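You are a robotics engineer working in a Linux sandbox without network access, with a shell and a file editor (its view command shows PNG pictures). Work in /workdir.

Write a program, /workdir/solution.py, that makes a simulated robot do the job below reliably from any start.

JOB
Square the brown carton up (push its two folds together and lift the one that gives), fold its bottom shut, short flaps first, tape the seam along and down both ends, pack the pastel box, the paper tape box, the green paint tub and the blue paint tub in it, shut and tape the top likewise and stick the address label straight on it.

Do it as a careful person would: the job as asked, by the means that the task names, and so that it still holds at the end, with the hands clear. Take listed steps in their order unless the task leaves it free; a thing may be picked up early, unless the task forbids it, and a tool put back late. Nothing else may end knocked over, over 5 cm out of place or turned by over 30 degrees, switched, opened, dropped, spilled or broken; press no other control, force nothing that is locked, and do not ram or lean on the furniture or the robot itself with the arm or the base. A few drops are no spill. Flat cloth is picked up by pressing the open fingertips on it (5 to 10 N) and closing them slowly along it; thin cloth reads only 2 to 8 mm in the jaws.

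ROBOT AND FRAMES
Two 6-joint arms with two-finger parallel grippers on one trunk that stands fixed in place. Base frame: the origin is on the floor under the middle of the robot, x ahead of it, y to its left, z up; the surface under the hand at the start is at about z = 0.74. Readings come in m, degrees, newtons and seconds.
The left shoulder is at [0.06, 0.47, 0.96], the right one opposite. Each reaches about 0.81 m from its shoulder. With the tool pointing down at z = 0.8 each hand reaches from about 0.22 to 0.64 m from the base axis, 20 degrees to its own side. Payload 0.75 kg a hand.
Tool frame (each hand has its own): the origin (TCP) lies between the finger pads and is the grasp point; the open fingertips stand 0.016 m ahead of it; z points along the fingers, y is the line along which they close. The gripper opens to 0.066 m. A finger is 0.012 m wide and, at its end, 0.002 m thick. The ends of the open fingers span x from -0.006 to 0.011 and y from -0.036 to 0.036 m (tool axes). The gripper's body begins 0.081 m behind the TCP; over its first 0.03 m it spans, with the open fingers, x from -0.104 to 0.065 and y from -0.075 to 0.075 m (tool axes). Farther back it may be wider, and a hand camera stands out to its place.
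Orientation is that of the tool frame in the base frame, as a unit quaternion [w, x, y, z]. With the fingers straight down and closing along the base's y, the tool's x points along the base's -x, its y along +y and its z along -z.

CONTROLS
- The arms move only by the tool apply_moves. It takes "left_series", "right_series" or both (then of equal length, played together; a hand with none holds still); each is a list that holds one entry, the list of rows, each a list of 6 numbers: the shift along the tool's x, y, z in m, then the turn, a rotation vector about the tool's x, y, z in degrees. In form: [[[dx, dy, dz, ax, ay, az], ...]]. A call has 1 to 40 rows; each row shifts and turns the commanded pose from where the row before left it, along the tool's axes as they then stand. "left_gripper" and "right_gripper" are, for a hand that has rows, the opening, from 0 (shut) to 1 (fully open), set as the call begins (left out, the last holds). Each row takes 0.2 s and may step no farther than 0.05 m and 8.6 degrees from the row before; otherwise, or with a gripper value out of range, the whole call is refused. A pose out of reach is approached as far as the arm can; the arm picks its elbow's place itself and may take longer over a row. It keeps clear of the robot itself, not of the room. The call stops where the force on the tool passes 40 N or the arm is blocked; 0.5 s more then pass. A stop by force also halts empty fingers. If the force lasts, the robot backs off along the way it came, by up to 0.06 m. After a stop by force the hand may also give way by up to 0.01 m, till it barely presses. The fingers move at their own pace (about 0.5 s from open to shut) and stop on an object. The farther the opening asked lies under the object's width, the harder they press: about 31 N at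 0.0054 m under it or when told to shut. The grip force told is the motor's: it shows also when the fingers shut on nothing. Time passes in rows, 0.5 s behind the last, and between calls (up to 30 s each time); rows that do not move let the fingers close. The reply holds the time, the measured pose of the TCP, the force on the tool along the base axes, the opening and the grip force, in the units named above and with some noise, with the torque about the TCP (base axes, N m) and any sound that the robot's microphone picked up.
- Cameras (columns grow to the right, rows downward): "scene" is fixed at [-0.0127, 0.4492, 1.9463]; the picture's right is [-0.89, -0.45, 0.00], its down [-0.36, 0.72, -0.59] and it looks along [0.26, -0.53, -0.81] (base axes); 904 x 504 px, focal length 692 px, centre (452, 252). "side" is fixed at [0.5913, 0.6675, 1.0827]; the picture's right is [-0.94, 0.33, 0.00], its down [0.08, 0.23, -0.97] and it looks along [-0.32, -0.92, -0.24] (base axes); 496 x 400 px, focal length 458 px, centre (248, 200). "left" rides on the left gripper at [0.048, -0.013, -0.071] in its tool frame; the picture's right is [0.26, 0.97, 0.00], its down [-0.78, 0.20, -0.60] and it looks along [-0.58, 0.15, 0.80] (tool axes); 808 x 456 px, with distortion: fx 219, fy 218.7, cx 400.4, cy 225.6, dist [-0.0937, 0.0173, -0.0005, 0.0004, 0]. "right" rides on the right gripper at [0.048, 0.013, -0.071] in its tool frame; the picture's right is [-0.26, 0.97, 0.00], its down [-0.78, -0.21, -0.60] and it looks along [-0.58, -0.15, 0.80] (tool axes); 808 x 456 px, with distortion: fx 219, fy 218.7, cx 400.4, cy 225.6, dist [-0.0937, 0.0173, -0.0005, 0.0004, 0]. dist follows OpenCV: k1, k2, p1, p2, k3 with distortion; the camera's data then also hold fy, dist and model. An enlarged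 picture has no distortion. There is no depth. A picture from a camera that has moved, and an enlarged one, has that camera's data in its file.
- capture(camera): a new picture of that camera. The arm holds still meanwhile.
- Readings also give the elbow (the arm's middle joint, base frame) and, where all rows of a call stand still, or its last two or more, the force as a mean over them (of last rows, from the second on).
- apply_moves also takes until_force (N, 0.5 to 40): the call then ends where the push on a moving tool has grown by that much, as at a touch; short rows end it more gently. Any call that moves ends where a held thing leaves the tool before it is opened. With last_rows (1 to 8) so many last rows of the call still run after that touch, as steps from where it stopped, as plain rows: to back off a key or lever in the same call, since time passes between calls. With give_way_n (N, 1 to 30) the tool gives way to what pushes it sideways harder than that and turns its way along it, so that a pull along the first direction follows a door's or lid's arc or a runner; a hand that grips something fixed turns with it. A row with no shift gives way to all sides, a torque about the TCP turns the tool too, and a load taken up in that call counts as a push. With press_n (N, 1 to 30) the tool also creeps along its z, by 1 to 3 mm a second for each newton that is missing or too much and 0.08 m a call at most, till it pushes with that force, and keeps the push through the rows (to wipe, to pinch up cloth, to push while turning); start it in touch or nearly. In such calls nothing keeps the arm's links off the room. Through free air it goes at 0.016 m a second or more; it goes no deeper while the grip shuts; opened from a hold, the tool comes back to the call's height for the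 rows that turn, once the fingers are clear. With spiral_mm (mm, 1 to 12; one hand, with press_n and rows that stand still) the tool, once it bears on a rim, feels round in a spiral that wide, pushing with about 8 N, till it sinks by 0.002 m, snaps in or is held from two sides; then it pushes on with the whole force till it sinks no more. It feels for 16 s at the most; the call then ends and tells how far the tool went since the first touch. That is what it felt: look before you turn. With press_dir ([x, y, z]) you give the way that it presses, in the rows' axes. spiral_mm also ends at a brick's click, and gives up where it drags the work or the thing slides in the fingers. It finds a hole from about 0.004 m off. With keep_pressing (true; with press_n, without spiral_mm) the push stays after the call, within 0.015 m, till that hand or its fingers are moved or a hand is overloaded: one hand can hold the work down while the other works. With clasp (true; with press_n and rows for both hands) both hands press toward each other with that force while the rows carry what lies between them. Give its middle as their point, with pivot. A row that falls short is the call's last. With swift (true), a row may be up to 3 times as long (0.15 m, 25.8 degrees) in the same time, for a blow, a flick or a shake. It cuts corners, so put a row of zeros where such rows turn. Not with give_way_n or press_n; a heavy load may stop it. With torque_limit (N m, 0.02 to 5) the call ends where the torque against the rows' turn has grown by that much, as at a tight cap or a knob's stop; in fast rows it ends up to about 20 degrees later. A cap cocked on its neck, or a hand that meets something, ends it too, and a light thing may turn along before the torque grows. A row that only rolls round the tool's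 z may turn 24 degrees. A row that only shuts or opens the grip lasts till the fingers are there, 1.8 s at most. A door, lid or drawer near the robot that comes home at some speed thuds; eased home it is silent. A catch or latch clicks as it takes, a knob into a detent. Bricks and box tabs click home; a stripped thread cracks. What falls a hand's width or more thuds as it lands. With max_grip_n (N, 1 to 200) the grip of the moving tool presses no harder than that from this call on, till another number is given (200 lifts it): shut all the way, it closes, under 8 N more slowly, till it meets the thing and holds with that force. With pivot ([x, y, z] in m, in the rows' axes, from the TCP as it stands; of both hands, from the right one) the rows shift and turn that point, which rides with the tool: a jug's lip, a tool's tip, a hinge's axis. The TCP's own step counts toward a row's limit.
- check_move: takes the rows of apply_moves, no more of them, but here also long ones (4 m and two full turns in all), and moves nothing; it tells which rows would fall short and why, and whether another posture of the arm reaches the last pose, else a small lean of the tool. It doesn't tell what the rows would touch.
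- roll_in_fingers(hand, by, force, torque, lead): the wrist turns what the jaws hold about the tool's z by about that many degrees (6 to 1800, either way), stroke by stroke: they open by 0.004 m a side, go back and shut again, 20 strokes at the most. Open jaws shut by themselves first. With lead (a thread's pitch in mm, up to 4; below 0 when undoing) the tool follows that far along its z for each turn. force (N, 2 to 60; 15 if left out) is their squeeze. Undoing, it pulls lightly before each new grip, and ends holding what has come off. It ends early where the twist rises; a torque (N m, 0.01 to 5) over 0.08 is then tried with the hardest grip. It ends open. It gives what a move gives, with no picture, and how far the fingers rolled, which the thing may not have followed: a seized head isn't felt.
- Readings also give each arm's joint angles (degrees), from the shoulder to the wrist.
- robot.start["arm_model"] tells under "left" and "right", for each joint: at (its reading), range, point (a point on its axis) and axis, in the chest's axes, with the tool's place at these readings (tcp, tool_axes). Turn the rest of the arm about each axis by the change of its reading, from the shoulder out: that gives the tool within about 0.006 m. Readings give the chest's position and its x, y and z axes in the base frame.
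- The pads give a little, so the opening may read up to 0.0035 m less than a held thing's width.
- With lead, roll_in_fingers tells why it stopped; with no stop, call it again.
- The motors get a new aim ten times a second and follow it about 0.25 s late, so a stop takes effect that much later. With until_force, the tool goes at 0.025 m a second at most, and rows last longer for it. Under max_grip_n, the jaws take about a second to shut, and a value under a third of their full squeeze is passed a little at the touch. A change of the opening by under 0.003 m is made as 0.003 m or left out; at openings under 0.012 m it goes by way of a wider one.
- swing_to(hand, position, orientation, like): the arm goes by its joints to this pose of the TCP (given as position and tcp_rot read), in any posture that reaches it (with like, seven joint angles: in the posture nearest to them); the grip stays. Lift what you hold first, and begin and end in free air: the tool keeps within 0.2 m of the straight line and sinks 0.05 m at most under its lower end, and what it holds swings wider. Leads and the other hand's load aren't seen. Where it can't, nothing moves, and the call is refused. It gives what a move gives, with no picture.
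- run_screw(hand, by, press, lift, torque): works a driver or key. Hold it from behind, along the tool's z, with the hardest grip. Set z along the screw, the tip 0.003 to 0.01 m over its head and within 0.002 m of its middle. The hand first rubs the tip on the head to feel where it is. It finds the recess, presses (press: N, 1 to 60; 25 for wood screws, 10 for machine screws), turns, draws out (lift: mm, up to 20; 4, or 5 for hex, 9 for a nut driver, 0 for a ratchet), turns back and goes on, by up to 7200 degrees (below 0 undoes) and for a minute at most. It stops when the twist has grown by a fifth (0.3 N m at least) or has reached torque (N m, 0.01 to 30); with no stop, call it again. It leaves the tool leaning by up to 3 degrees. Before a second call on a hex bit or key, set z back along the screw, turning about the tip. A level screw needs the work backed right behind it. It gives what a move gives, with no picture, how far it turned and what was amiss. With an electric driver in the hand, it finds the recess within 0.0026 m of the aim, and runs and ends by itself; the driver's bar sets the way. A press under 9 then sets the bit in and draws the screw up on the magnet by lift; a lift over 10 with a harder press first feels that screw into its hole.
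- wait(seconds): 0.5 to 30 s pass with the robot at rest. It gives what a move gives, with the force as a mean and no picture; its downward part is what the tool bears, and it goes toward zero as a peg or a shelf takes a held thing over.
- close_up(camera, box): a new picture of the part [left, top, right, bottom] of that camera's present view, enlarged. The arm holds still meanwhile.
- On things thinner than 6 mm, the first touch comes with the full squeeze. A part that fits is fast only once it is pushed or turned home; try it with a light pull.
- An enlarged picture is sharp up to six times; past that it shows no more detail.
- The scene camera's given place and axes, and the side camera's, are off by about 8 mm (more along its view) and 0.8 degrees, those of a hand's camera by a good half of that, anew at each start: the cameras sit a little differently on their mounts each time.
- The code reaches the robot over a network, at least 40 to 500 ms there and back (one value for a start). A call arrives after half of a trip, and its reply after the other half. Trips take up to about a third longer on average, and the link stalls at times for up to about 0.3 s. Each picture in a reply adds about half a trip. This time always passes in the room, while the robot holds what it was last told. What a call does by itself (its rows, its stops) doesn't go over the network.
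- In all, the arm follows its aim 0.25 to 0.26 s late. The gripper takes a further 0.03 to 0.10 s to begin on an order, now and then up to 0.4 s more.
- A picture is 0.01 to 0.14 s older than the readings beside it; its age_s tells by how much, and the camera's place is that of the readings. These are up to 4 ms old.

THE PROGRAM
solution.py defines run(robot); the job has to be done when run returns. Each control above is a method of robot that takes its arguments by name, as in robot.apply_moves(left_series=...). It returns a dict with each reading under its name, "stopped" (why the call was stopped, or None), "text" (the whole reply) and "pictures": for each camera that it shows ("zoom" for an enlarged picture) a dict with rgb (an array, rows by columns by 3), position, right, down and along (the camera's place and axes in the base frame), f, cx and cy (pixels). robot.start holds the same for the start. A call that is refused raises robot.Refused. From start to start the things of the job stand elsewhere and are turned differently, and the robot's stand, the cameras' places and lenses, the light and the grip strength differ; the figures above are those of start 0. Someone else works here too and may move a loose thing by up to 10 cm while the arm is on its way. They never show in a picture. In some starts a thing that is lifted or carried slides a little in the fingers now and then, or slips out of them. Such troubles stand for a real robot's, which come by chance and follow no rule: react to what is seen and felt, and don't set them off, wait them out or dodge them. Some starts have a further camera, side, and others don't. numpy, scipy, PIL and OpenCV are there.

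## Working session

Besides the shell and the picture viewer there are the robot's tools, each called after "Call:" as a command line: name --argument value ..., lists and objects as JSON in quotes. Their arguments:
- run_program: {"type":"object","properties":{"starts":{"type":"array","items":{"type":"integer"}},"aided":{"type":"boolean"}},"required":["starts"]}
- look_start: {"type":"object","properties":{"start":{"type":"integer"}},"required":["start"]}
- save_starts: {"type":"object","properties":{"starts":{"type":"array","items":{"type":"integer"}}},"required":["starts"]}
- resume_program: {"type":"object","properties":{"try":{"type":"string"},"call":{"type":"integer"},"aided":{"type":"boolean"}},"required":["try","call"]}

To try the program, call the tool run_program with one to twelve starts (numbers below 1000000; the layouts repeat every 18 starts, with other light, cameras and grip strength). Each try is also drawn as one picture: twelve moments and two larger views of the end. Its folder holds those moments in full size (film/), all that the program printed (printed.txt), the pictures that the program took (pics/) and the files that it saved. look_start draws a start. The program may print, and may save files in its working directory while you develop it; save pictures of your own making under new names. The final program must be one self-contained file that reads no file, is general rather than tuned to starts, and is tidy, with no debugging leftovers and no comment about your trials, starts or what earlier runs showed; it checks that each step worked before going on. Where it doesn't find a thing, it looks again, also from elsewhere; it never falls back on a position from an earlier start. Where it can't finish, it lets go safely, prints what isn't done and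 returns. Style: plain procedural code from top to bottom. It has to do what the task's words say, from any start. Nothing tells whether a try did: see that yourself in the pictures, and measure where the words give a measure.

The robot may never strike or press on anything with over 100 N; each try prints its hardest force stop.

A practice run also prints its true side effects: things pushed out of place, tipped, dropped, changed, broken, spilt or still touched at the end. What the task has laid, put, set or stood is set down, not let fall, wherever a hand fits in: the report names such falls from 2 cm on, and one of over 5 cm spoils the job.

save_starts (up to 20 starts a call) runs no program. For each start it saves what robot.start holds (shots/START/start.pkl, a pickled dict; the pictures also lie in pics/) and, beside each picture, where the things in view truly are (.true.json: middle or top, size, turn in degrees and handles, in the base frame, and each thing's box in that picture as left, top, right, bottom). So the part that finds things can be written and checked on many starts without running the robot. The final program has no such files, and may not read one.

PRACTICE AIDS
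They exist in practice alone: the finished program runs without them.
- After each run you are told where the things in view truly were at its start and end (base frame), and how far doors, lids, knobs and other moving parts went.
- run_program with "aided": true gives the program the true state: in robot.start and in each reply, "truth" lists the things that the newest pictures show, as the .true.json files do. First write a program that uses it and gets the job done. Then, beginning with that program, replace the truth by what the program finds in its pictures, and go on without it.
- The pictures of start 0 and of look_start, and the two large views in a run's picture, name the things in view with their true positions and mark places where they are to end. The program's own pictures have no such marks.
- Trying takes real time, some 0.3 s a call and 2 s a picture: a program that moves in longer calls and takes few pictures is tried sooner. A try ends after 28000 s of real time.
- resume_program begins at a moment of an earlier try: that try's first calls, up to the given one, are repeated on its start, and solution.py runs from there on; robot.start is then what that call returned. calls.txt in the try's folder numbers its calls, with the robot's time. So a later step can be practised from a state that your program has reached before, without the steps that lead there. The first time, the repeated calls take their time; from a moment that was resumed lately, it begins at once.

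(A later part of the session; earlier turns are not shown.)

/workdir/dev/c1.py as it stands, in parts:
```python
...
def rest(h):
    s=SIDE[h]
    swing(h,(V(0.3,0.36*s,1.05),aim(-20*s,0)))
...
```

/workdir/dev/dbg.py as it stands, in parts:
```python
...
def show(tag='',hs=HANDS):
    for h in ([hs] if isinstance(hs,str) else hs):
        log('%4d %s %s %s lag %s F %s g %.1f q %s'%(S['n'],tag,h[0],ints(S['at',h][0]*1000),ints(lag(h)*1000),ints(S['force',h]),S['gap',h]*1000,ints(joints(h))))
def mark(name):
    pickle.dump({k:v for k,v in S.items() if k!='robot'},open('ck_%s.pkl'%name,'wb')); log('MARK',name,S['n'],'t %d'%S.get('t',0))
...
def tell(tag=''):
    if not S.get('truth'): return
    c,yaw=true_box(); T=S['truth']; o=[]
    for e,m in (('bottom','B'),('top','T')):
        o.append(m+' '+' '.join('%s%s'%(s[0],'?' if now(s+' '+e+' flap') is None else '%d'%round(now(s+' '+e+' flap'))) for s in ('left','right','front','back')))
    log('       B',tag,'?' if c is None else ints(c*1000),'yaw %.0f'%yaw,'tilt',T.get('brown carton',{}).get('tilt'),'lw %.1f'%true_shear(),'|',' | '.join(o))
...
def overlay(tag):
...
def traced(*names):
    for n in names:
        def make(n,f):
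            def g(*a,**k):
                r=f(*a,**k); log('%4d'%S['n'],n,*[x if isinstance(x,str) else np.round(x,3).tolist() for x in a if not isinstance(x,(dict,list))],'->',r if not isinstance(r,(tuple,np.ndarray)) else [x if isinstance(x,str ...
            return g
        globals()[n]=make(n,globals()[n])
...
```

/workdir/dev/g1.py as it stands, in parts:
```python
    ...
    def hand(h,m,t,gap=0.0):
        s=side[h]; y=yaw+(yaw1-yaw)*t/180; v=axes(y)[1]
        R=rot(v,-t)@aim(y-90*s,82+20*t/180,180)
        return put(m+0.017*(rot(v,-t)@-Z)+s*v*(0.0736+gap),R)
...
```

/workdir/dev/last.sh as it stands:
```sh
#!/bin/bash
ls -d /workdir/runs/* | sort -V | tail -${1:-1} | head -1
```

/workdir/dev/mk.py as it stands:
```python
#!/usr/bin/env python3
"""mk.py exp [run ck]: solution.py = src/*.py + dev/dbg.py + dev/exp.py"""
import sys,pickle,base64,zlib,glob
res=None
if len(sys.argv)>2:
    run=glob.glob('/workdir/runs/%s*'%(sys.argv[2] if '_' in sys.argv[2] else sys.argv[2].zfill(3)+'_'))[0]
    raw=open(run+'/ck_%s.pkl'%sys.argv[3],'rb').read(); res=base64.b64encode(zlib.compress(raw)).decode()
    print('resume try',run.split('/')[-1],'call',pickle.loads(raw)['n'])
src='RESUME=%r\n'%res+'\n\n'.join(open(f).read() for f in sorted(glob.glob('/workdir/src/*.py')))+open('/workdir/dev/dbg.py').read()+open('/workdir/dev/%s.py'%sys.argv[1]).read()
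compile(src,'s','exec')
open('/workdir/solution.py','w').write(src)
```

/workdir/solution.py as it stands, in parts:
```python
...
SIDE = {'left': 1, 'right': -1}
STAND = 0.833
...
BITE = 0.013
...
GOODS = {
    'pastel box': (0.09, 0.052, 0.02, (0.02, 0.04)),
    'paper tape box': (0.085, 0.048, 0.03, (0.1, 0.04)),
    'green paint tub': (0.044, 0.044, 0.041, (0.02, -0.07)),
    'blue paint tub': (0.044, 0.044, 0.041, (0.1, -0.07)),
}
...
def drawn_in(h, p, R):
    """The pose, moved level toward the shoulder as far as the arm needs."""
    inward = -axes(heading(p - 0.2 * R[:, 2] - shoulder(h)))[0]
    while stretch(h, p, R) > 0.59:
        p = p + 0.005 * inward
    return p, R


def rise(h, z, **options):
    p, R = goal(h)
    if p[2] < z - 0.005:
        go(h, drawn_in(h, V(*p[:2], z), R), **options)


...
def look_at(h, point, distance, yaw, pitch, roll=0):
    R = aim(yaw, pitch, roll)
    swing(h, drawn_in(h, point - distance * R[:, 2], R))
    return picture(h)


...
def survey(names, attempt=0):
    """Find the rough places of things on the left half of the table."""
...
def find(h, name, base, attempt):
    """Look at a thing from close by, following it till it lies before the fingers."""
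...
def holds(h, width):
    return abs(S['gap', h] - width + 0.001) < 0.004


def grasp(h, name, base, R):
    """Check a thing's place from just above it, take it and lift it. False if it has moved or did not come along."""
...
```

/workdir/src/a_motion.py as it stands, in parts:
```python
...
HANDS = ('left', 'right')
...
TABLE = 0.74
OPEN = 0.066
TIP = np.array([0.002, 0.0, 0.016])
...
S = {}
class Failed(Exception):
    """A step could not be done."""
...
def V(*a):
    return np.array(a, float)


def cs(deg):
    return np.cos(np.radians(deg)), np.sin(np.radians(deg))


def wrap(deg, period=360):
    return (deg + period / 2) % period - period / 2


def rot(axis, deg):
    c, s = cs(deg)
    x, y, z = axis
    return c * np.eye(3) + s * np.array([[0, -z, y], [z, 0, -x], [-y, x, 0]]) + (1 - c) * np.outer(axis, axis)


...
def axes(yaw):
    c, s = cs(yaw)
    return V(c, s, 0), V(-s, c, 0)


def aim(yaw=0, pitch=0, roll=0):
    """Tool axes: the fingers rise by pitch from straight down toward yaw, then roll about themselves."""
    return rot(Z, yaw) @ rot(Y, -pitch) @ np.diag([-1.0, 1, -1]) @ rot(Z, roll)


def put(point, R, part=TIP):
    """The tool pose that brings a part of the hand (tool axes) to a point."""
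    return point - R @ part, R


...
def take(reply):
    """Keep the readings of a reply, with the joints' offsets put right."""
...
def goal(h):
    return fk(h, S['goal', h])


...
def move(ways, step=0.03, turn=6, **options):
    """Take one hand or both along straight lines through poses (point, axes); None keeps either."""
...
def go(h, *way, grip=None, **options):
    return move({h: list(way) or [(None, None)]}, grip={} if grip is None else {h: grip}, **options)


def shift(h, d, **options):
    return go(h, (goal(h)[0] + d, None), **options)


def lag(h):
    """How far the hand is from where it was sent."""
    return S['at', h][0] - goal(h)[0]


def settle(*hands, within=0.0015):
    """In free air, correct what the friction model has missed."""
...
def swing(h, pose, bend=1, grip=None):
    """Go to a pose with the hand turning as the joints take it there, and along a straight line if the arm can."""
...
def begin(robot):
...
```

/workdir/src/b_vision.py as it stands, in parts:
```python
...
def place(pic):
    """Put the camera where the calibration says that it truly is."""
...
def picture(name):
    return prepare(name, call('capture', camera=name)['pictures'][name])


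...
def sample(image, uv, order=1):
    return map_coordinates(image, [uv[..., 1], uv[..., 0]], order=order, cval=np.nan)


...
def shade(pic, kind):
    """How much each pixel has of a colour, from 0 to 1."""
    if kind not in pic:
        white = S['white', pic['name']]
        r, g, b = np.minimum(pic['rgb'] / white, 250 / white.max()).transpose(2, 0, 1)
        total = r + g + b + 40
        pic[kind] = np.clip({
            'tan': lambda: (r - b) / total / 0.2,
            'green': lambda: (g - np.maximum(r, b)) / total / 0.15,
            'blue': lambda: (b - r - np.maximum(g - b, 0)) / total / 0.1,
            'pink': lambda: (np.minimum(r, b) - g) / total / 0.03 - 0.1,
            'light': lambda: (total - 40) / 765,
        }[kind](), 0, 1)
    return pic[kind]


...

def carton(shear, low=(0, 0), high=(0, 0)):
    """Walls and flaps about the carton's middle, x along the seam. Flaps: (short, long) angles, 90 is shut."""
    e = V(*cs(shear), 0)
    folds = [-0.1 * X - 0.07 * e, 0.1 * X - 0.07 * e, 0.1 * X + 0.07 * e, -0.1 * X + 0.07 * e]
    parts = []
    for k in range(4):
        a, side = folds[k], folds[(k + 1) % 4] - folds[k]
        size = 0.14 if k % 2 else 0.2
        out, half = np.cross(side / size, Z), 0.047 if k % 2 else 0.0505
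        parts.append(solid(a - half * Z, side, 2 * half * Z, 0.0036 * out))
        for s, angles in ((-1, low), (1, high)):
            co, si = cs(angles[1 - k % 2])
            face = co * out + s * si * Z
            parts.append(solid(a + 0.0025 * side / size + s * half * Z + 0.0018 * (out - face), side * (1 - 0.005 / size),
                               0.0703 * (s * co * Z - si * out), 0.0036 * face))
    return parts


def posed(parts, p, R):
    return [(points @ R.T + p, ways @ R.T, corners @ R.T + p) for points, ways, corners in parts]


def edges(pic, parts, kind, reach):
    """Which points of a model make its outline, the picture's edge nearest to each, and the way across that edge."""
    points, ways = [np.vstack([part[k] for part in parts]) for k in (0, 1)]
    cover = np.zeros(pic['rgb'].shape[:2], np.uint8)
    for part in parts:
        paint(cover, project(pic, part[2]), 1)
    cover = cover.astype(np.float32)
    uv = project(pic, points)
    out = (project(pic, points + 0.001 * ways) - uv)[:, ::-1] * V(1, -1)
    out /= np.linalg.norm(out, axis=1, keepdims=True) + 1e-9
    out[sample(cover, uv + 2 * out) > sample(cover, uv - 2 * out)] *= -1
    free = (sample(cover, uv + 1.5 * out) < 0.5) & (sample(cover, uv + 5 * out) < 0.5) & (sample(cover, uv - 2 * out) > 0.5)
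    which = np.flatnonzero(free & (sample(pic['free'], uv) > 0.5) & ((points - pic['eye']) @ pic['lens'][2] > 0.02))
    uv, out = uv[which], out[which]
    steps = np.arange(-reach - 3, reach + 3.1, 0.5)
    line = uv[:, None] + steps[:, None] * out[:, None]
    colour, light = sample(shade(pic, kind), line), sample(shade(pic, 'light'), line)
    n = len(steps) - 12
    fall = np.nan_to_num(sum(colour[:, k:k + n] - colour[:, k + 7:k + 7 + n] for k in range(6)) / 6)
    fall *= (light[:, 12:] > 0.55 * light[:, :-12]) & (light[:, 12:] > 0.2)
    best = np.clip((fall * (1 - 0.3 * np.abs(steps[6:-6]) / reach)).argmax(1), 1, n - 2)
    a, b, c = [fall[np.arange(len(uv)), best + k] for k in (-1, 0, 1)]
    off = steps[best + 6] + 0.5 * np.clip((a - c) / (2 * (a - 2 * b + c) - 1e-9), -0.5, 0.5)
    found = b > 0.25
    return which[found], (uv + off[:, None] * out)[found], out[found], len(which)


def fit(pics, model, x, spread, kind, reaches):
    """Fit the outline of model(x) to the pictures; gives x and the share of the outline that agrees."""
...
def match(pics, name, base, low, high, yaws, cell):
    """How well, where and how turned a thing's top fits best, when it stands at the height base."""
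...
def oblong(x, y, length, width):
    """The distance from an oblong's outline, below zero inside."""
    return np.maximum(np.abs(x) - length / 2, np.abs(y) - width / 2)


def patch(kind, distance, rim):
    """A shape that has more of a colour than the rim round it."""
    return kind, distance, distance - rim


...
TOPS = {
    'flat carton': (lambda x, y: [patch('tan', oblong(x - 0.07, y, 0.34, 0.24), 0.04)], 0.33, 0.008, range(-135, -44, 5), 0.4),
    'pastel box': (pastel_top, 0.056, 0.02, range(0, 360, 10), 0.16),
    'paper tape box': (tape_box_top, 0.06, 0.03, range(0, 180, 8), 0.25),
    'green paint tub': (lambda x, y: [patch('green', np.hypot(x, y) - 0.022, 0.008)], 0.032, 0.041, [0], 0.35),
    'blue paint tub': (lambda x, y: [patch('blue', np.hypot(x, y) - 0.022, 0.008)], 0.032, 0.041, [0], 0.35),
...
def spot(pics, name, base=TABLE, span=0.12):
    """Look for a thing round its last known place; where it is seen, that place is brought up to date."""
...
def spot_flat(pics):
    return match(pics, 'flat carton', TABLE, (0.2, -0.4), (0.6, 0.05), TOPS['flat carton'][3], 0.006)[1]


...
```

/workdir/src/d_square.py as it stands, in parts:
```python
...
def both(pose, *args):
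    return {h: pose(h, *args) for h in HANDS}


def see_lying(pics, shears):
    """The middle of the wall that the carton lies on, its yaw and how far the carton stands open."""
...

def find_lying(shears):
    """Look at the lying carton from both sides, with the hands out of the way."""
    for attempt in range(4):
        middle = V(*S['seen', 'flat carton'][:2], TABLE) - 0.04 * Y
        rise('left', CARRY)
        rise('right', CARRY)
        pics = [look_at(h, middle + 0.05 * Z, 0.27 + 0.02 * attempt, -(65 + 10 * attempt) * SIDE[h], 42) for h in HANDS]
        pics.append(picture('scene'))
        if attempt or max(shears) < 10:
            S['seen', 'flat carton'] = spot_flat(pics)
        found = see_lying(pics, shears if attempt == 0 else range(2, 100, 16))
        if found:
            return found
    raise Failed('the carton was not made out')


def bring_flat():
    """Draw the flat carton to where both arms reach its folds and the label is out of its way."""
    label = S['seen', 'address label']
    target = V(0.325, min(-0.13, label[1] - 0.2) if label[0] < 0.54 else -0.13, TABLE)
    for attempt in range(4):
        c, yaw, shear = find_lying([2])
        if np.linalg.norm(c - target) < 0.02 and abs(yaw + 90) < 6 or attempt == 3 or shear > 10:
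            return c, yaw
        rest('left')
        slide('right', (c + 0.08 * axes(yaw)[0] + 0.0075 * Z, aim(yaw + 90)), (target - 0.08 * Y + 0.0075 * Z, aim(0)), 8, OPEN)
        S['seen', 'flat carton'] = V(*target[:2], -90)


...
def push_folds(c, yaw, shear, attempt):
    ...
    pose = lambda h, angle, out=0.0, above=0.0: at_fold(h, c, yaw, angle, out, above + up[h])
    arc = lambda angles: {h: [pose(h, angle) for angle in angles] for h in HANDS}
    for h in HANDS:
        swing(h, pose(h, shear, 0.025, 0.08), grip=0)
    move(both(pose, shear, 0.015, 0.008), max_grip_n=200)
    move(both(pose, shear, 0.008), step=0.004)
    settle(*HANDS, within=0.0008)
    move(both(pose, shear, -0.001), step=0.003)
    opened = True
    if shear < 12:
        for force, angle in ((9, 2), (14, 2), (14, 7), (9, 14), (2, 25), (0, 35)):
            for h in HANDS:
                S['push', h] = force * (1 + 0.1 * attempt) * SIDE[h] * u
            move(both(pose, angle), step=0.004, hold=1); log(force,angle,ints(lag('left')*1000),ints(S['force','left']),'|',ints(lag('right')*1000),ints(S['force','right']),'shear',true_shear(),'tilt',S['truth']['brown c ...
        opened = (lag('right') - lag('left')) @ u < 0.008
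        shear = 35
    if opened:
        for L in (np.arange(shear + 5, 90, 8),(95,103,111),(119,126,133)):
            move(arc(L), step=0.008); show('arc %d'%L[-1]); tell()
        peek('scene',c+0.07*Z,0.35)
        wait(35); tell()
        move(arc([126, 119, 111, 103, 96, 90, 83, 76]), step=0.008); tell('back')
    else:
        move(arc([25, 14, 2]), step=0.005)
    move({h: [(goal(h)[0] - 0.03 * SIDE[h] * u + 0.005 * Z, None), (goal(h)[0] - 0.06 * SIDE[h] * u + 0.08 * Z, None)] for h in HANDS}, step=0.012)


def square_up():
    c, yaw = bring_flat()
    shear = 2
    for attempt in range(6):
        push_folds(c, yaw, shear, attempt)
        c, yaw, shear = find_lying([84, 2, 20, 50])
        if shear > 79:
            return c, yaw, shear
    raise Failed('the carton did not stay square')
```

```bash
cd /workdir && python3 - <<'E'
import re
p='src/b_vision.py'; s=open(p).read()
s=s.replace('''def carton(shear, low=(0, 0), high=(0, 0)):
    """Walls and flaps about the carton's middle, x along the seam. Flaps: (short, long) angles, 90 is shut."""''','''def carton(shear, low=(0, 0, 0, 0), high=(0, 0, 0, 0)):
    """Walls and flaps about the carton's middle, x along the seam. The flaps go round from the long one at -y; 90 is shut."""''')
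s=s.replace("co, si = cs(angles[1 - k % 2])","co, si = cs(angles[k])")
s=s.replace("""            'tan': lambda: (r - b) / total / 0.2,""","""            'tan': lambda: (r - b) / np.where(r < 249 / white.max(), 0.2 * total, 25),""")
s=s.replace("""    found = b > 0.25
    return which[found], (uv + off[:, None] * out)[found], out[found], len(which)""","""    found = b > 0.25
    glare = sample(pic['rgb'].min(2), uv - 3 * out) > 243
    return which[found], (uv + off[:, None] * out)[found], out[found], np.sum(found | ~glare)""")
s=s.replace("""    'pastel box': (pastel_top""","""    'carton': (lambda x, y: [patch('tan', oblong(x, y, 0.24, 0.18), 0.08)], 0.21, 0.0, range(-110, 30, 10), 0.2),
    'pastel box': (pastel_top""")
open(p,'w').write(s)
p='src/d_square.py'; s=open(p).read()
a=s.index('def find_lying'); b=s.index('def bring_flat')
s=s[:a]+'''def look_round(middle, attempt, hands=HANDS):
    """Pictures of the carton from both sides and from the scene camera."""
    for h in hands:
        rise(h, middle[2] + 0.16)
    views = {h: aim(-(65 + 12 * attempt) * SIDE[h], 38) for h in hands}
    for h, R in views.items():
        swing(h, drawn_in(h, middle - R @ V(-0.05, 0, 0.27 + 0.01 * attempt), R), grip=OPEN)
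    return [picture(name) for name in hands + ('scene',)]


def find_lying(shears):
    for attempt in range(4):
        pics = look_round(V(*S['seen', 'flat carton'][:2], TABLE + 0.05) - 0.04 * Y, attempt)
        if attempt or max(shears) < 10:
            S['seen', 'flat carton'] = spot_flat(pics)
        found = see_lying(pics, shears if attempt == 0 else range(2, 100, 16))
        if found:
            return found
    raise Failed('the carton was not made out')


'''+s[b:]
a=s.index('    opened = True'); b=s.index('def square_up')
s=s[:a]+'''    opened = True
    if shear < 12:
        for force, angle in ((9, 2), (14, 2), (14, 7), (10, 14), (6, 25), (3, 35), (0, 42)):
            for h in HANDS:
                S['push', h] = force * (1 + 0.1 * attempt) * SIDE[h] * u
            move(both(pose, angle), step=0.004, hold=1)
        opened = (lag('right') - lag('left')) @ u < 0.008
        shear = 42
    if opened:
        move(arc(np.r_[np.arange(shear + 5, 90, 8), 95, 103, 111, 119, 126, 133]), step=0.008)
        wait(45)
        move(arc([126, 119, 111, 103, 96, 90, 82]), step=0.008)
    else:
        move(arc([33, 25, 14, 2]), step=0.005)
    away = lambda h, out, up: (goal(h)[0] - out * SIDE[h] * u + up * Z, None)
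    move({h: [away(h, 0.03, 0.005), away(h, 0.06, 0.08)] for h in HANDS}, step=0.012)


'''+s[b:]
s=s.replace("if shear > 79:","if shear > 70:")
open(p,'w').write(s)
E
cat > src/e_carton.py <<'E'
# ------------------------------------------------------ the standing carton

ON_FLAPS, ON_BOTTOM = 0.861, 0.7923
LID = 0.0523
LOW = V(0.010, 0, 0.016)
# Where the carton is worked on (x, y, yaw), bottom up and top up.
WORK = {ON_FLAPS: V(0.33, -0.10, -18), ON_BOTTOM: V(0.315, -0.10, -8)}


def frame():
    """The standing carton's middle, its yaw, and its axes along and across the seam."""
    x, y, yaw = S['seen', 'carton']
    return (V(x, y, S['level']), yaw) + axes(yaw)


def standing(x, y, yaw, shear, right, far, left, near):
    low = (0 if S['level'] == ON_FLAPS else 90,) * 4
    return posed(carton(shear, low, (right, far, left, near)), V(x, y, S['level']), rot(Z, yaw))


def find_carton(short, long, hands=HANDS):
    """Look at the standing carton, whose upper flaps should be at these angles. Gives the angles that they have."""
    for attempt in range(4):
        pics = look_round(frame()[0], attempt, hands)
        x, y, yaw = S['seen', 'carton']
        starts = [(x, y, yaw, 88, long, short, long, short)]
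        if attempt:
            x, y, yaw = match(pics, 'carton', S['level'], (x - 0.13, y - 0.13), (x + 0.13, y + 0.13), yaw + np.arange(-30, 31, 10), 0.006)[1]
            starts = [(x, y, yaw, 88, a, b, a, b) for a, b in {(long, short), (0, 0), (0, 90), (50, 90), (90, 90)}]
        fits = [fit(pics, lambda x: standing(*x), x, [0.02, 0.02, 10, 4] + [10] * 4, 'tan', (30, 18, 10, 5, 3)) for x in starts]
        x, share = max(fits, key=lambda found: found[1])
        if share > 0.55:
            S['seen', 'carton'] = x[:3]
            return x[[5, 7]], x[[4, 6]]
    raise Failed('the carton was not made out')


def clasp(pose, ends, way, lift):
    """Squeeze the carton between the open hands, lift it, take it along a way of (point, share done) and set it down."""
    for h in HANDS:
        swing(h, pose(h, ends[0] + 0.13 * Z, 0, 0.04), grip=OPEN)
    move({h: [pose(h, ends[0], 0, gap) for gap in (0.035, 0.022)] for h in HANDS})
    settle(*HANDS)
    move(both(pose, ends[0], 0, 0), step=0.004)
    across = pose('right', ends[0], way, 0)[0] - pose('left', ends[0], way, 0)[0]
    for h in HANDS:
        S['push', h] = 9 * SIDE[h] * across / np.linalg.norm(across)
    move(both(pose, ends[0], 0, -0.001), hold=1)
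    first, last = [V(*end[:2], lift) for end in ends]
    move(both(pose, first, 0, 0), step=0.006)
    move({h: [pose(h, first + (last - first) * t, t, 0) for t in np.linspace(0, 1, 19)] for h in HANDS}, turn=5.1)
    move(both(pose, ends[1] + 0.025 * Z, 1, 0), step=0.012)
    move(both(pose, ends[1] - 0.001 * Z, 1, 0), step=0.004)
    for h in HANDS:
        S['push', h] = 0 * Z
    move({h: [pose(h, ends[1] + up * Z, 1, gap) for up, gap in ((0, 0.02), (0.04, 0.045), (0.17, 0.045))] for h in HANDS}, step=0.015)


def stand_up(c, yaw, shear):
    """Turn the lying carton onto its top flaps, by its short walls."""
    u, v = axes(yaw)

    def pose(h, point, done, gap):
        R = rot(u, -90 * done) @ aim(yaw + 90 - 90 * SIDE[h], 90, -90 * SIDE[h])
        return put(point - SIDE[h] * (0.1036 + gap) * u, R)

    first = c + 0.09 * Z + 0.09 / np.tan(np.radians(shear)) * u
    last = V(0.335, min(first[1], -0.13), ON_FLAPS)
    clasp(pose, (first, last), 0, 0.91)
    S['level'], S['seen', 'carton'] = ON_FLAPS, V(*(last - 0.0164 * v)[:2], yaw)


def fold_short():
    """Push the short flaps in, and pinch each to its wall for a while, so that it springs back no farther than level."""
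    c, yaw, u, v = frame()

    def pose(h, inside, up):
        R = aim(yaw + 90 - 90 * SIDE[h], 22, -90 * SIDE[h])
        inner = TIP + OPEN / 2 * Y * np.sign(R[2, 1])
        return put(c - SIDE[h] * (0.1018 - inside) * u + (0.047 + up) * Z, R, inner)

    arc = [(r * cs(angle)[1] - 0.002 * cs(angle)[0], r * cs(angle)[0]) for angle, r in ((-15, 0.055), (0, 0.055), (25, 0.052), (50, 0.046), (75, 0.041))]
    for h in HANDS:
        swing(h, pose(h, -0.03, 0.1), grip=OPEN)
    move(both(pose, *arc[0]))
    settle(*HANDS)
    move({h: [pose(h, *at) for at in arc + [(0.04, 0), (0.0375, -0.016)]] for h in HANDS}, step=0.007)
    for gap in (0.04, 0.025, 0.015):
        move({h: (None, None) for h in HANDS}, grip={h: gap for h in HANDS}, max_grip_n=200)
    wait(20)
    move({h: (None, None) for h in HANDS}, grip={h: OPEN for h in HANDS}, hold=2)
    move({h: [pose(h, 0.04, 0.03), pose(h, 0.02, 0.11)] for h in HANDS}, step=0.012)


def bring_carton(short, long):
    """Draw the carton by a long flap to where both arms can work on it."""
    target = WORK[S['level']]
    for attempt in range(3):
        if np.linalg.norm((S['seen', 'carton'] - target) / V(0.012, 0.015, 5)) < 1:
            return
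        pinch = lambda x, y, yaw: (V(x, y, S['level'] + 0.09) - 0.072 * axes(yaw)[1], aim(yaw, 0, 180))
        here = S['seen', 'carton']
        p, R = pinch(*here)
        swing('right', (p + 0.07 * Z, R), grip=0.045)
        settle('right')
        go('right', (p, R), step=0.015)
        go('right', grip=0, hold=2)
        go('right', *[pinch(*(here + (target - here) * t)) for t in np.linspace(0, 1, 9)], step=0.01, turn=3)
        go('right', grip=0.04, hold=1)
        shift('right', 0.08 * Z)
        S['seen', 'carton'] = target
        find_carton(short, long)


def fold_long(start):
    """Push both long flaps shut at once and let the creases set. False if they met the short flaps."""
    c, yaw, u, v = frame()

    def pose(h, angle, out=0.0, up=0.0):
        (co, si), r = cs(angle), 0.055 - 0.012 * np.clip(angle / 90, 0, 1)
        point = c + SIDE[h] * (0.0718 - r * si + 0.002 * co + out) * v + (0.0505 + r * co + 0.002 * si + up) * Z
        return put(point, aim(yaw - 90 * SIDE[h], 62), LOW)

    for h in HANDS:
        swing(h, pose(h, start - 15, 0.03, 0.11), grip=OPEN)
    move({h: [pose(h, start - 15, 0.03), pose(h, start - 15, 0.005)] for h in HANDS})
    settle(*HANDS)
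    move({h: [pose(h, angle) for angle in np.arange(start - 15, 31, 15)] for h in HANDS}, step=0.008)
    free = (lag('left') - lag('right')) @ v < 0.015
    if free:
        move({h: [pose(h, angle) for angle in (45, 60, 75, 90, 95)] for h in HANDS}, step=0.008)
        wait(20)
    move({h: [pose(h, 90, 0.01, 0.05), pose(h, 90, 0.06, 0.12)] if free else [pose(h, -15, 0.02), pose(h, -15, 0.03, 0.11)] for h in HANDS}, step=0.012)
    return free


def fold_shut(long):
    """Fold the upper flaps, the short ones first. The long ones, which stand at this angle, spring half open again."""
    for attempt in range(3):
        fold_short()
        find_carton(95, long)
        if S['level'] == ON_FLAPS:
            bring_carton(95, long)
        free = fold_long(long)
        long = find_carton(95, 52 if free else long)[1]
        if long.min() > 35:
            return
        long = long.min()
    raise Failed('the flaps did not fold')


def flip():
    """Turn the carton end over end, by its long walls."""
    c, yaw, _, _ = frame()
    x, y, final = WORK[ON_BOTTOM]

    def pose(h, point, done, gap):
        way = yaw + (final - yaw) * done
        v = axes(way)[1]
        R = rot(v, 25 - 180 * done) @ aim(way - 90 * SIDE[h], 82 + 20 * done, 180)
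        return put(point - 0.017 * rot(v, -180 * done) @ Z + SIDE[h] * (0.0736 + gap) * v, R)

    clasp(pose, (c, V(x, y, ON_BOTTOM)), 0.5, 0.945)
    S['level'], S['seen', 'carton'] = ON_BOTTOM, WORK[ON_BOTTOM]


def splay():
    """Bend the long top flaps outward, to make room for the hand. On the way the carton is drawn to its place."""
    def pose(h, at, angle, r=0.058, up=0.0):
        co, si = cs(angle)
        point = V(*at[:2], ON_BOTTOM + 0.0505 + r * co + up) + SIDE[h] * (0.0718 + r * si) * axes(at[2])[1]
        return point, aim(at[2] - 90 * SIDE[h], max(angle, 15), -90 * SIDE[h])

    here, target = S['seen', 'carton'], WORK[ON_BOTTOM]
    for h in HANDS:
        swing(h, pose(h, here, 8, 0.058, 0.07), grip=0.05)
    settle(*HANDS)
    move(both(pose, here, 8), step=0.01)
    move({h: (None, None) for h in HANDS}, grip={h: 0 for h in HANDS}, hold=2)
    move({h: [pose(h, here, 15), pose(h, target, 25)] + [pose(h, target, angle) for angle in range(35, 96, 10)] for h in HANDS}, step=0.008)
    wait(15)
    move({h: [pose(h, target, angle) for angle in (85, 75, 65, 57)] for h in HANDS}, step=0.01)
    move({h: (None, None) for h in HANDS}, grip={h: 0.03 for h in HANDS}, hold=1)
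    move({h: [pose(h, target, 57, 0.1), pose(h, target, 57, 0.1, 0.08)] for h in HANDS}, step=0.015)
    S['seen', 'carton'] = target
E
cat > src/f_tape.py <<'E'
# ------------------------------------------------------------------- taping

# In the gun's own axes: its roller, its nose, and where the handle is held. Lifted, it swings to HANG and rests on the hand.
ROLLER, NOSE, HANDLE = V(0.1415, -0.051, 0), V(0.153, -0.015, -0.029), V(-0.060, -0.015, -0.006)
HANG = 50
HANDLE_WIDTH = 0.0227


def find_gun(attempt):
    """Look for the gun, from afar unless its place is known, and then from above its handle."""
    if attempt or ('seen', 'tape gun') not in S:
        pics = [picture('scene'), look_at('right', V(0.42, -0.5, TABLE), 0.3, 25 * (attempt % 3), 10)]
        S['seen', 'tape gun'] = match(pics, 'tape gun', TABLE, (0.22, -0.72), (0.62, -0.28), TOPS['tape gun'][3], 0.004)[1]
    for _ in range(3):
        x, y, yaw = S['seen', 'tape gun']
        if not spot([look_at('right', V(x, y, TABLE + 0.05) - 0.03 * axes(yaw)[0], 0.2, yaw, 10, 180)], 'tape gun'):
            return False
        if np.linalg.norm(S['seen', 'tape gun'][:2] - (x, y)) < 0.03:
            return True
    return False


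def take_gun():
    rise('right', 1.0)
    for attempt in range(5):
        if not find_gun(attempt):
            continue
        x, y, yaw = S['seen', 'tape gun']
        p, R = V(x, y, TABLE + 0.027) + rot(Z, yaw) @ V(-0.055, -0.015, 0), aim(yaw, 10, 180)
        go('right', (p - 0.05 * R[:, 2], R), grip=0.06)
        settle('right')
        go('right', (p, R), step=0.012)
        if lag('right')[2] < 0.007:
            go('right', grip=0, hold=3, max_grip_n=200)
            if holds('right', HANDLE_WIDTH):
                S['load', 'right'] = 0.35
                go('right', (p + 0.22 * Z, R), step=0.012)
                if holds('right', HANDLE_WIDTH):
                    S.setdefault('gun home', S['seen', 'tape gun'])
                    return
        S['load', 'right'] = 0.0
        go('right', grip=0.06, hold=2)
        rise('right', 1.0)
    raise Failed('the tape gun could not be taken')


def lay_gun():
    """Set the gun's nose down where it was and lower the handle along its arc."""
    x, y, yaw = S['gun home']
    G, R = rot(Z, yaw), aim(yaw, 10, 180)
    arc = [(V(x, y, TABLE + 0.029) + G @ (NOSE + rot(Y, angle) @ V(-0.208, 0, 0.027)), R) for angle in range(40, -1, -8)]
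    swing('right', (arc[0][0] + 0.08 * Z, R))
    go('right', *arc, step=0.012)
    S['load', 'right'], S['seen', 'tape gun'] = 0.0, S['gun home']
    go('right', grip=0.06, hold=2)
    shift('right', -0.1 * R[:, 2])


def gun_pose(along, up, lean, aside=0.0):
    """The hand's pose that has the roller so far along the seam and above the lid, the gun leaning so far from level."""
    c, _, u, v = frame()
    co, si = cs(lean)
    x, y = co * u - si * Z, si * u + co * Z
    G = np.c_[x, y, np.cross(x, y)]
    return c + along * u + aside * v + (LID + up) * Z + G @ (HANDLE - ROLLER), G @ aim(0, HANG, 180)


def roll(*way):
    """Take the roller through places (along, up, lean); gives the sounds that were heard."""
    S['heard'] = []
    go('right', *[gun_pose(*at) for at in way], step=0.005, turn=2)
    return S['heard']


def hold_lid(point, R, force):
    """Press the long flaps shut with the left hand."""
    swing('left', put(point + 0.08 * Z, R, LOW), grip=OPEN)
    settle('left')
    go('left', put(point, R, LOW), step=0.008)
    for share in (0.7, 1, 1.25):
        S['push', 'left'] = -share * force * Z
        go('left', hold=3)
        if share >= 1 and lag('left')[2] < 0.002:
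            return


def let_lid():
    S['push', 'left'] = 0 * Z
    shift('left', 0.06 * Z, step=0.008)


def touch_wall(alongs, up, lean):
    """Bring the roller up to an end wall till the tape is heard to take."""
    for along in alongs:
        if 'rip' in roll((along, up, lean)) or S['gap', 'right'] > S['gun gap'] + 0.0006:
            break
    return along


def lay_tape():
    """Tape up the far end, along the seam and down the near end, and cut. Gives the rips heard on each of the three."""
    c, yaw, u, v = frame()
    top = c + LID * Z
    S['gun gap'] = S['gap', 'right']
    hold_lid(top - 0.06 * u, aim(yaw, 40), 18)
    swing('right', gun_pose(0.13, 0.06, 100, -0.13))
    go('right', gun_pose(0.135, 0.04, 105), gun_pose(0.13, -0.045, 110), step=0.012)
    settle('right')
    along = touch_wall(np.arange(0.108, 0.08, -0.005), -0.045, 110)
    far = S['heard'] + roll((along, -0.025, 110), (along + 0.002, -0.005, 110))
    roll((0.106, 0.012, 108), (0.1, 0.024, 102), (0.088, 0.024, 95), (0.088, 0.012, 92))
    S['push', 'right'] = -4 * Z
    lid = roll((0.06, 0.012, 86), (0.04, 0.012, 82))
    let_lid()
    shift('left', 0.1 * v - 0.02 * u)
    hold_lid(top + 0.056 * v, aim(yaw - 90, 50), 14)
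    lid = lid + roll((0, 0.012, 76), (-0.05, 0.012, 66), (-0.095, 0.012, 50))
    S['push', 'right'] = 0 * Z
    roll((-0.12, 0.013, 46), (-0.135, 0.01, 42), (-0.135, -0.015, 36), (-0.112, -0.015, 36))
    along = touch_wall(np.arange(-0.106, -0.088, 0.004), -0.02, 36)
    near = S['heard'] + roll((along, -0.035, 36), (along, -0.045, 36))
    for lean in (46, 54, 62):
        if 'snap' in roll((along, -0.045, lean)):
            break
    roll((-0.15, -0.04, lean))
    go('right', gun_pose(-0.15, 0.05, lean), step=0.015)
    let_lid()
    shift('left', 0.08 * v + 0.04 * Z)
    go('right', gun_pose(-0.1, 0.08, 60, -0.18))
    return [sounds.count('rip') for sounds in (far, lid, near)]


def tape_seam():
    for attempt in range(3):
        take_gun()
        find_carton(95, 52, ('left',))
        far, lid, near = lay_tape()
        lay_gun()
        if find_carton(90, 90)[1].min() > 80 and far and lid > 5 and near:
            return
    raise Failed('the tape did not take')
E
cat > src/g_pack.py <<'E'
# ------------------------------------------------------------------ packing

# Each thing's place in the carton: along and across the seam, the height that it stands on, and the hand's tilt.
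PACKING = {
    'pastel box': (0.059, 0.016, 0.750, 22),
    'paper tape box': (-0.002, 0.016, 0.7436, 0),
    'green paint tub': (-0.002, 0.040, 0.7736, 0),
    'blue paint tub': (-0.002, -0.008, 0.7736, 0),
}


def lower_in(name):
    """Set what the right hand holds into the carton. False if it was lost on the way."""
    c, yaw, u, v = frame()
    (_, width, height, _), (along, across, base, tilt) = GOODS[name], PACKING[name]
    R, point = rot(v, -tilt) @ aim(yaw + 90, 10), c + along * u + across * v
    low = base + (height - BITE) * cs(tilt)[0] + width / 2 * cs(tilt)[1]
    at = lambda z: put(V(*point[:2], z), R)
    rise('right', 0.98)
    swing('right', at(0.97))
    go('right', at(low + 0.1))
    settle('right')
    if not holds('right', width):
        return False
    go('right', at(low + 0.02), step=0.012)
    go('right', at(low), step=0.004)
    go('right', grip=width + 0.008, hold=2)
    go('right', at(low + 0.02), step=0.007)
    go('right', at(0.97), step=0.015)
    S['seen', name] = V(*point[:2], yaw + 90)
    return True


def pack(name):
    for attempt in range(6):
        if find('right', name, STAND, attempt):
            way = 90 + wrap(S['seen', name][2] - 90, 180) if 'box' in name else 90
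            if grasp('right', name, STAND, aim(way, 10)) and lower_in(name):
                return
    raise Failed('the %s could not be packed' % name)


# ---------------------------------------------------------------- the label

def take_label():
    """Pinch the end that stands out over the feeder and draw the label off. Gives the hand's axes in the label's."""
    for attempt in range(5):
        rise('left', 1.0)
        for _ in range(2):
            x, y, yaw = S['seen', 'address label']
            seen = spot([look_at('left', V(x, y, 0.815) - 0.02 * axes(yaw + 90)[0], 0.13, yaw + 90 - 15 * attempt, 25)], 'address label')
        if not seen:
            survey(['address label'], attempt)
            continue
        x, y, yaw = S['seen', 'address label']
        w = axes(yaw + 90)[0]
        askew = -18 if yaw > -95 else 0
        R, end = rot(Z, yaw + 90) @ rot(Y, 22) @ aim(askew, 90, 90), V(x, y, 0.815) - 0.029 * w
        back = -0.04 * axes(yaw + 90 + askew)[0]
        swing('left', put(end + back + 0.13 * Z, R), grip=0.03)
        go('left', put(end + back + 0.005 * Z, R))
        settle('left')
        go('left', put(end, R), step=0.008)
        go('left', grip=0, hold=3, max_grip_n=200)
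        go('left', put(end - 0.03 * w + 0.005 * Z, R), put(end - 0.07 * w + 0.02 * Z, R), step=0.005)
        go('left', put(end - 0.08 * w + 0.15 * Z, R), step=0.015)
        if S['gap', 'left'] > 0.0002:
            return rot(Y, 28) @ aim(askew, 90, 90)
    raise Failed('the address label could not be taken')


def dab(point, R):
    go('right', put(point + 0.012 * Z, R, LOW))
    go('right', put(point, R, LOW), step=0.004)
    S['push', 'right'] = -6 * Z
    go('right', hold=2)


def ease_off():
    S['push', 'right'] = 0 * Z
    shift('right', 0.012 * Z, step=0.006)


def stick_label():
    """Lay the label's free end on the lid beside the seam, hold that down, let go and press the rest."""
    held = take_label()
    c, yaw, u, v = frame()
    middle, R, press = c + LID * Z + 0.035 * v, rot(Z, yaw) @ held, aim(yaw + 90, 15)
    at = lambda up, back=0.0: put(middle + (0.045 - back - np.sqrt(0.074 ** 2 - (1.1 * up) ** 2)) * u + up * Z, R)
    swing('left', (at(0.045)[0] + 0.05 * Z, R))
    go('left', (at(0.045)[0] + 0.012 * Z, R))
    settle('left')
    go('left', *[at(up) for up in (0.04, 0.025, 0.012, 0.005)], step=0.004)
    swing('right', put(middle + 0.03 * u + 0.08 * Z, press, LOW), grip=0)
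    settle('right')
    dab(middle + 0.03 * u, press)
    go('left', at(0.008), grip=0.008, hold=2)
    go('left', at(0.008, 0.03), step=0.005)
    go('left', (at(0.008, 0.05)[0] + 0.08 * Z, R))
    ease_off()
    for along in (0.005, -0.02, -0.037):
        dab(middle + along * u, press)
        ease_off()
E
cat > dev/q1.py <<'E'
traced('fold_short','fold_long','bring_carton','find_carton')
_w=wait
def wait(s):
    _w(s)
    if s>5: tell('waited'); show()
@guarded
def run(robot):
    begin(robot); c,yaw,shear=S['tube']
    stand_up(c,yaw,shear); tell('stood'); find_carton(0,0); overlay('stood'); tell(); mark('a')
    fold_short(); tell('short'); find_carton(95,0); overlay('short'); tell(); mark('b')
    bring_carton(95,0); tell('brought'); mark('c')
    fold_long(0); tell('long'); find_carton(95,52); overlay('long'); tell(); mark('d')
E
python3 dev/mk.py q1 076_start11 c
```

```text
resume try 076_start11 call 200
```

Call:
resume_program --try "076_start11" --call 200 --aided true

```text
start 11: the program ran to its end; ended at 667 s after 71 calls; force stops 1, the hardest at 40 N; side effects: kit paint green is still touched; kit paint blue is still touched; kit pastels is still touched; kit tapes is still touched; picture: runs/077_start11/film.png
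truly, at the start (base frame, m): brown carton middle [0.453, -0.225, 0.742], turned -94.0 degrees; pastel box middle [0.289, -0.065, 0.75], turned 9.0 degrees; brown carton inside top [0.409, -0.222, 0.813], turned -94.0 degrees; paper tape box middle [0.395, 0.02, 0.755], turned 105.0 degrees; green paint tub middle [0.228, -0.177, 0.76], turned 74.0 degrees; blue paint tub middle [0.276, 0.027, 0.76], turned -175.0 degrees; address label middle [0.473, 0.043, 0.815], turned -87.0 degrees; brown carton back wall middle [0.443, -0.365, 0.751], turned to 178.0 degrees (shut 90.0, open 0.0); brown carton back bottom flap middle [0.357, -0.359, 0.751], turned to 0.0 degrees (shut 90.0, open 0.0); brown carton back top flap middle [0.529, -0.371, 0.751], turned to 0.0 degrees (shut 90.0, open 0.0); brown carton left wall middle [0.455, -0.195, 0.748], turned to 2.0 degrees (shut 90.0, open 0.0); brown carton front bottom flap middle [0.367, -0.219, 0.742], turned to 0.0 degrees (shut 90.0, open 0.0); brown carton left bottom flap middle [0.373, -0.189, 0.748], turned to 0.0 degrees (shut 90.0, open 0.0); brown carton front top flap middle [0.539, -0.231, 0.742], turned to 0.0 degrees (shut 90.0, open 0.0); brown carton left top flap middle [0.537, -0.201, 0.748], turned to 0.0 degrees (shut 90.0, open 0.0); green brush pen cap middle [0.217, 0.19, 0.768], turned -90.0 degrees
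truly, at the end (base frame, m): brown carton middle [0.309, -0.165, 0.861], turned -18.0 degrees; pastel box middle [0.019, 0.041, 0.843], turned 90.0 degrees; brown carton inside top [0.331, -0.097, 0.906], turned -18.0 degrees; paper tape box middle [0.099, 0.039, 0.848], turned 90.0 degrees; green paint tub middle [0.019, -0.064, 0.853], turned 156.0 degrees; blue paint tub middle [0.098, -0.072, 0.853], turned 158.0 degrees; address label middle [0.473, 0.043, 0.815], turned -87.0 degrees; brown carton front bottom flap middle [0.317, -0.14, 0.935], turned to 49.5 degrees (shut 90.0, open 0.0); brown carton back bottom flap middle [0.352, -0.057, 0.935], turned to 49.3 degrees (shut 90.0, open 0.0); brown carton left bottom flap middle [0.271, -0.079, 0.904], turned to 97.5 degrees (shut 90.0, open 0.0); brown carton left wall middle [0.238, -0.066, 0.861], turned to 87.2 degrees (shut 90.0, open 0.0); brown carton back wall middle [0.36, -0.031, 0.861], turned to 92.8 degrees (shut 90.0, open 0.0); brown carton right bottom flap middle [0.398, -0.118, 0.907], turned to 92.3 degrees (shut 90.0, open 0.0); green brush pen cap middle [0.217, 0.19, 0.768], turned -90.0 degrees; brown carton right wall middle [0.431, -0.131, 0.861], turned to 87.2 degrees (shut 90.0, open 0.0); brown carton front top flap middle [0.309, -0.166, 0.775], turned to -0.2 degrees (shut 90.0, open 0.0)
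truly, parts that move: brown carton back wall turns from 90 (shut) to 0 (open) degrees: 178 at the start, 45.7 to 178 on the way, 92.8 at the end; brown carton back bottom flap turns from 90 (shut) to 0 (open) degrees: 0 at the start, -1.5 to 84.6 on the way, 49.3 at the end; brown carton back top flap turns from 90 (shut) to 0 (open) degrees: 0 at the start, 0 to 1.6 on the way, 1.2 at the end; brown carton left wall turns from 90 (shut) to 0 (open) degrees: 2 at the start, 2 to 134.3 on the way, 87.2 at the end; brown carton front bottom flap turns from 90 (shut) to 0 (open) degrees: 0 at the start, -1.3 to 84.7 on the way, 49.5 at the end; brown carton left bottom flap turns from 90 (shut) to 0 (open) degrees: 0 at the start, 0 to 160.4 on the way, 97.5 at the end; brown carton front top flap turns from 90 (shut) to 0 (open) degrees: 0 at the start, -0.3 to 1.3 on the way, -0.2 at the end; brown carton left top flap turns from 90 (shut) to 0 (open) degrees: 0 at the start, 0 to 0 on the way, 0 at the end
```

```bash
cd /workdir && cat $(dev/last.sh)/log.txt; ls $(dev/last.sh)
```

```text
 209 >> apply_moves stopped in row 3 (left hand): the force on the tool passed its limit at 40 N (the readings are from 
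       B stood 314,-182,861 yaw -86 tilt 90 lw 86.1 | B l0 r? f0 b0 | T l0 r0 f0 b1
 222   fit 0.81 313,-187 -88.0 86.7 5.5 4.7 0.9 -4.9
 222 find_carton 0 0 -> [[4.671, -4.895], [5.464, 0.915]]
       B  314,-182,861 yaw -86 tilt 90 lw 86.1 | B l0 r0 f0 b0 | T l0 r0 f? b?
MARK a 222 t 523
 233 >> apply_moves stopped in row 1 (left hand): the held thing left the tool; the commanded pose is now the measured o
       B waited 316,-184,862 yaw -86 tilt 90 lw 89.0 | B l160 r158 f-1 b-1 | T l0 r0 f? b?
 237  l 310,-84,894 lag -1,0,1 F -1,3,-1 g 14.2 q 63,43,59,11,59,61
 237  r 321,-291,895 lag 1,0,1 F 0,0,0 g 15.1 q 22,-3,130,27,48,2
 239 fold_short -> None
       B short 317,-184,861 yaw -87 tilt 90 lw 88.9 | B l98 r92 f-1 b-1 | T l0 r0 f? b?
 244   fit 0.69 316,-189 -88.2 89.5 -2.7 98.0 -2.5 95.2
 244 find_carton 95 0 -> [[98.045, 95.196], [-2.662, -2.459]]
       B  317,-184,861 yaw -87 tilt 90 lw 88.9 | B l98 r92 f-1 b-1 | T l0 r0 f? b?
MARK b 244 t 587
 256   fit 0.73 335,-103 -19.0 87.0 4.4 95.7 -5.9 93.6
 256 find_carton 95 0 -> [[95.737, 93.558], [4.365, -5.932]]
 256 bring_carton 95 0 -> None
       B brought 334,-98,861 yaw -18 tilt 90 lw 87.2 | B l98 r92 f0 b-1 | T l? r? f0 b?
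MARK c 256 t 615
       B waited 334,-98,861 yaw -18 tilt 90 lw 87.2 | B l98 r92 f85 b84 | T l? r? f0 b1
 265  l 348,-69,935 lag 0,-2,9 F 2,-1,2 g 65.8 q 47,39,76,73,54,-103
 265  r 325,-138,933 lag 2,1,7 F 1,1,1 g 66.1 q 39,3,138,122,34,-143
 266 fold_long 0 -> True
       B long 334,-98,861 yaw -19 tilt 90 lw 87.2 | B l98 r92 f50 b49 | T l? r? f0 b1
 271   fit 0.74 336,-104 -19.2 87.3 51.9 94.6 51.5 95.2
 271 find_carton 95 52 -> [[94.57, 95.249], [51.866, 51.453]]
       B  334,-98,861 yaw -19 tilt 90 lw 87.2 | B l98 r92 f50 b49 | T l? r? f0 b?
MARK d 271 t 666
END call 271 t 666
calls.txt
ck_a.pkl
ck_b.pkl
ck_c.pkl
ck_d.pkl
film
film.png
fit_0222_stood.png
fit_0244_short.png
fit_0271_long.png
log.txt
pics
printed.txt
solution.py
```

```bash
cd /workdir && sed -n 200,216p runs/077_start11/calls.txt | cut -c1-260; python3 -c "
from PIL import Image
import glob
fs=sorted(glob.glob('runs/077_start11/fit_*.png')); M=Image.new('RGB',(1200,290*len(fs)))
for k,f in enumerate(fs): M.paste(Image.open(f),(0,290*k))
M.save('pics/a.png')"
```

```text
200 464.4 s capture
201 469.7 s apply_moves
202 474.5 s apply_moves
203 477.0 s apply_moves
204 478.4 s apply_moves
205 479.9 s apply_moves
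206 481.3 s apply_moves
207 482.7 s apply_moves
208 485.2 s apply_moves
209 486.3 s apply_moves
210 487.5 s wait
211 488.3 s swing_to
212 489.2 s swing_to
213 493.2 s apply_moves
214 498.3 s apply_moves
215 499.9 s apply_moves
216 502.6 s apply_moves
```

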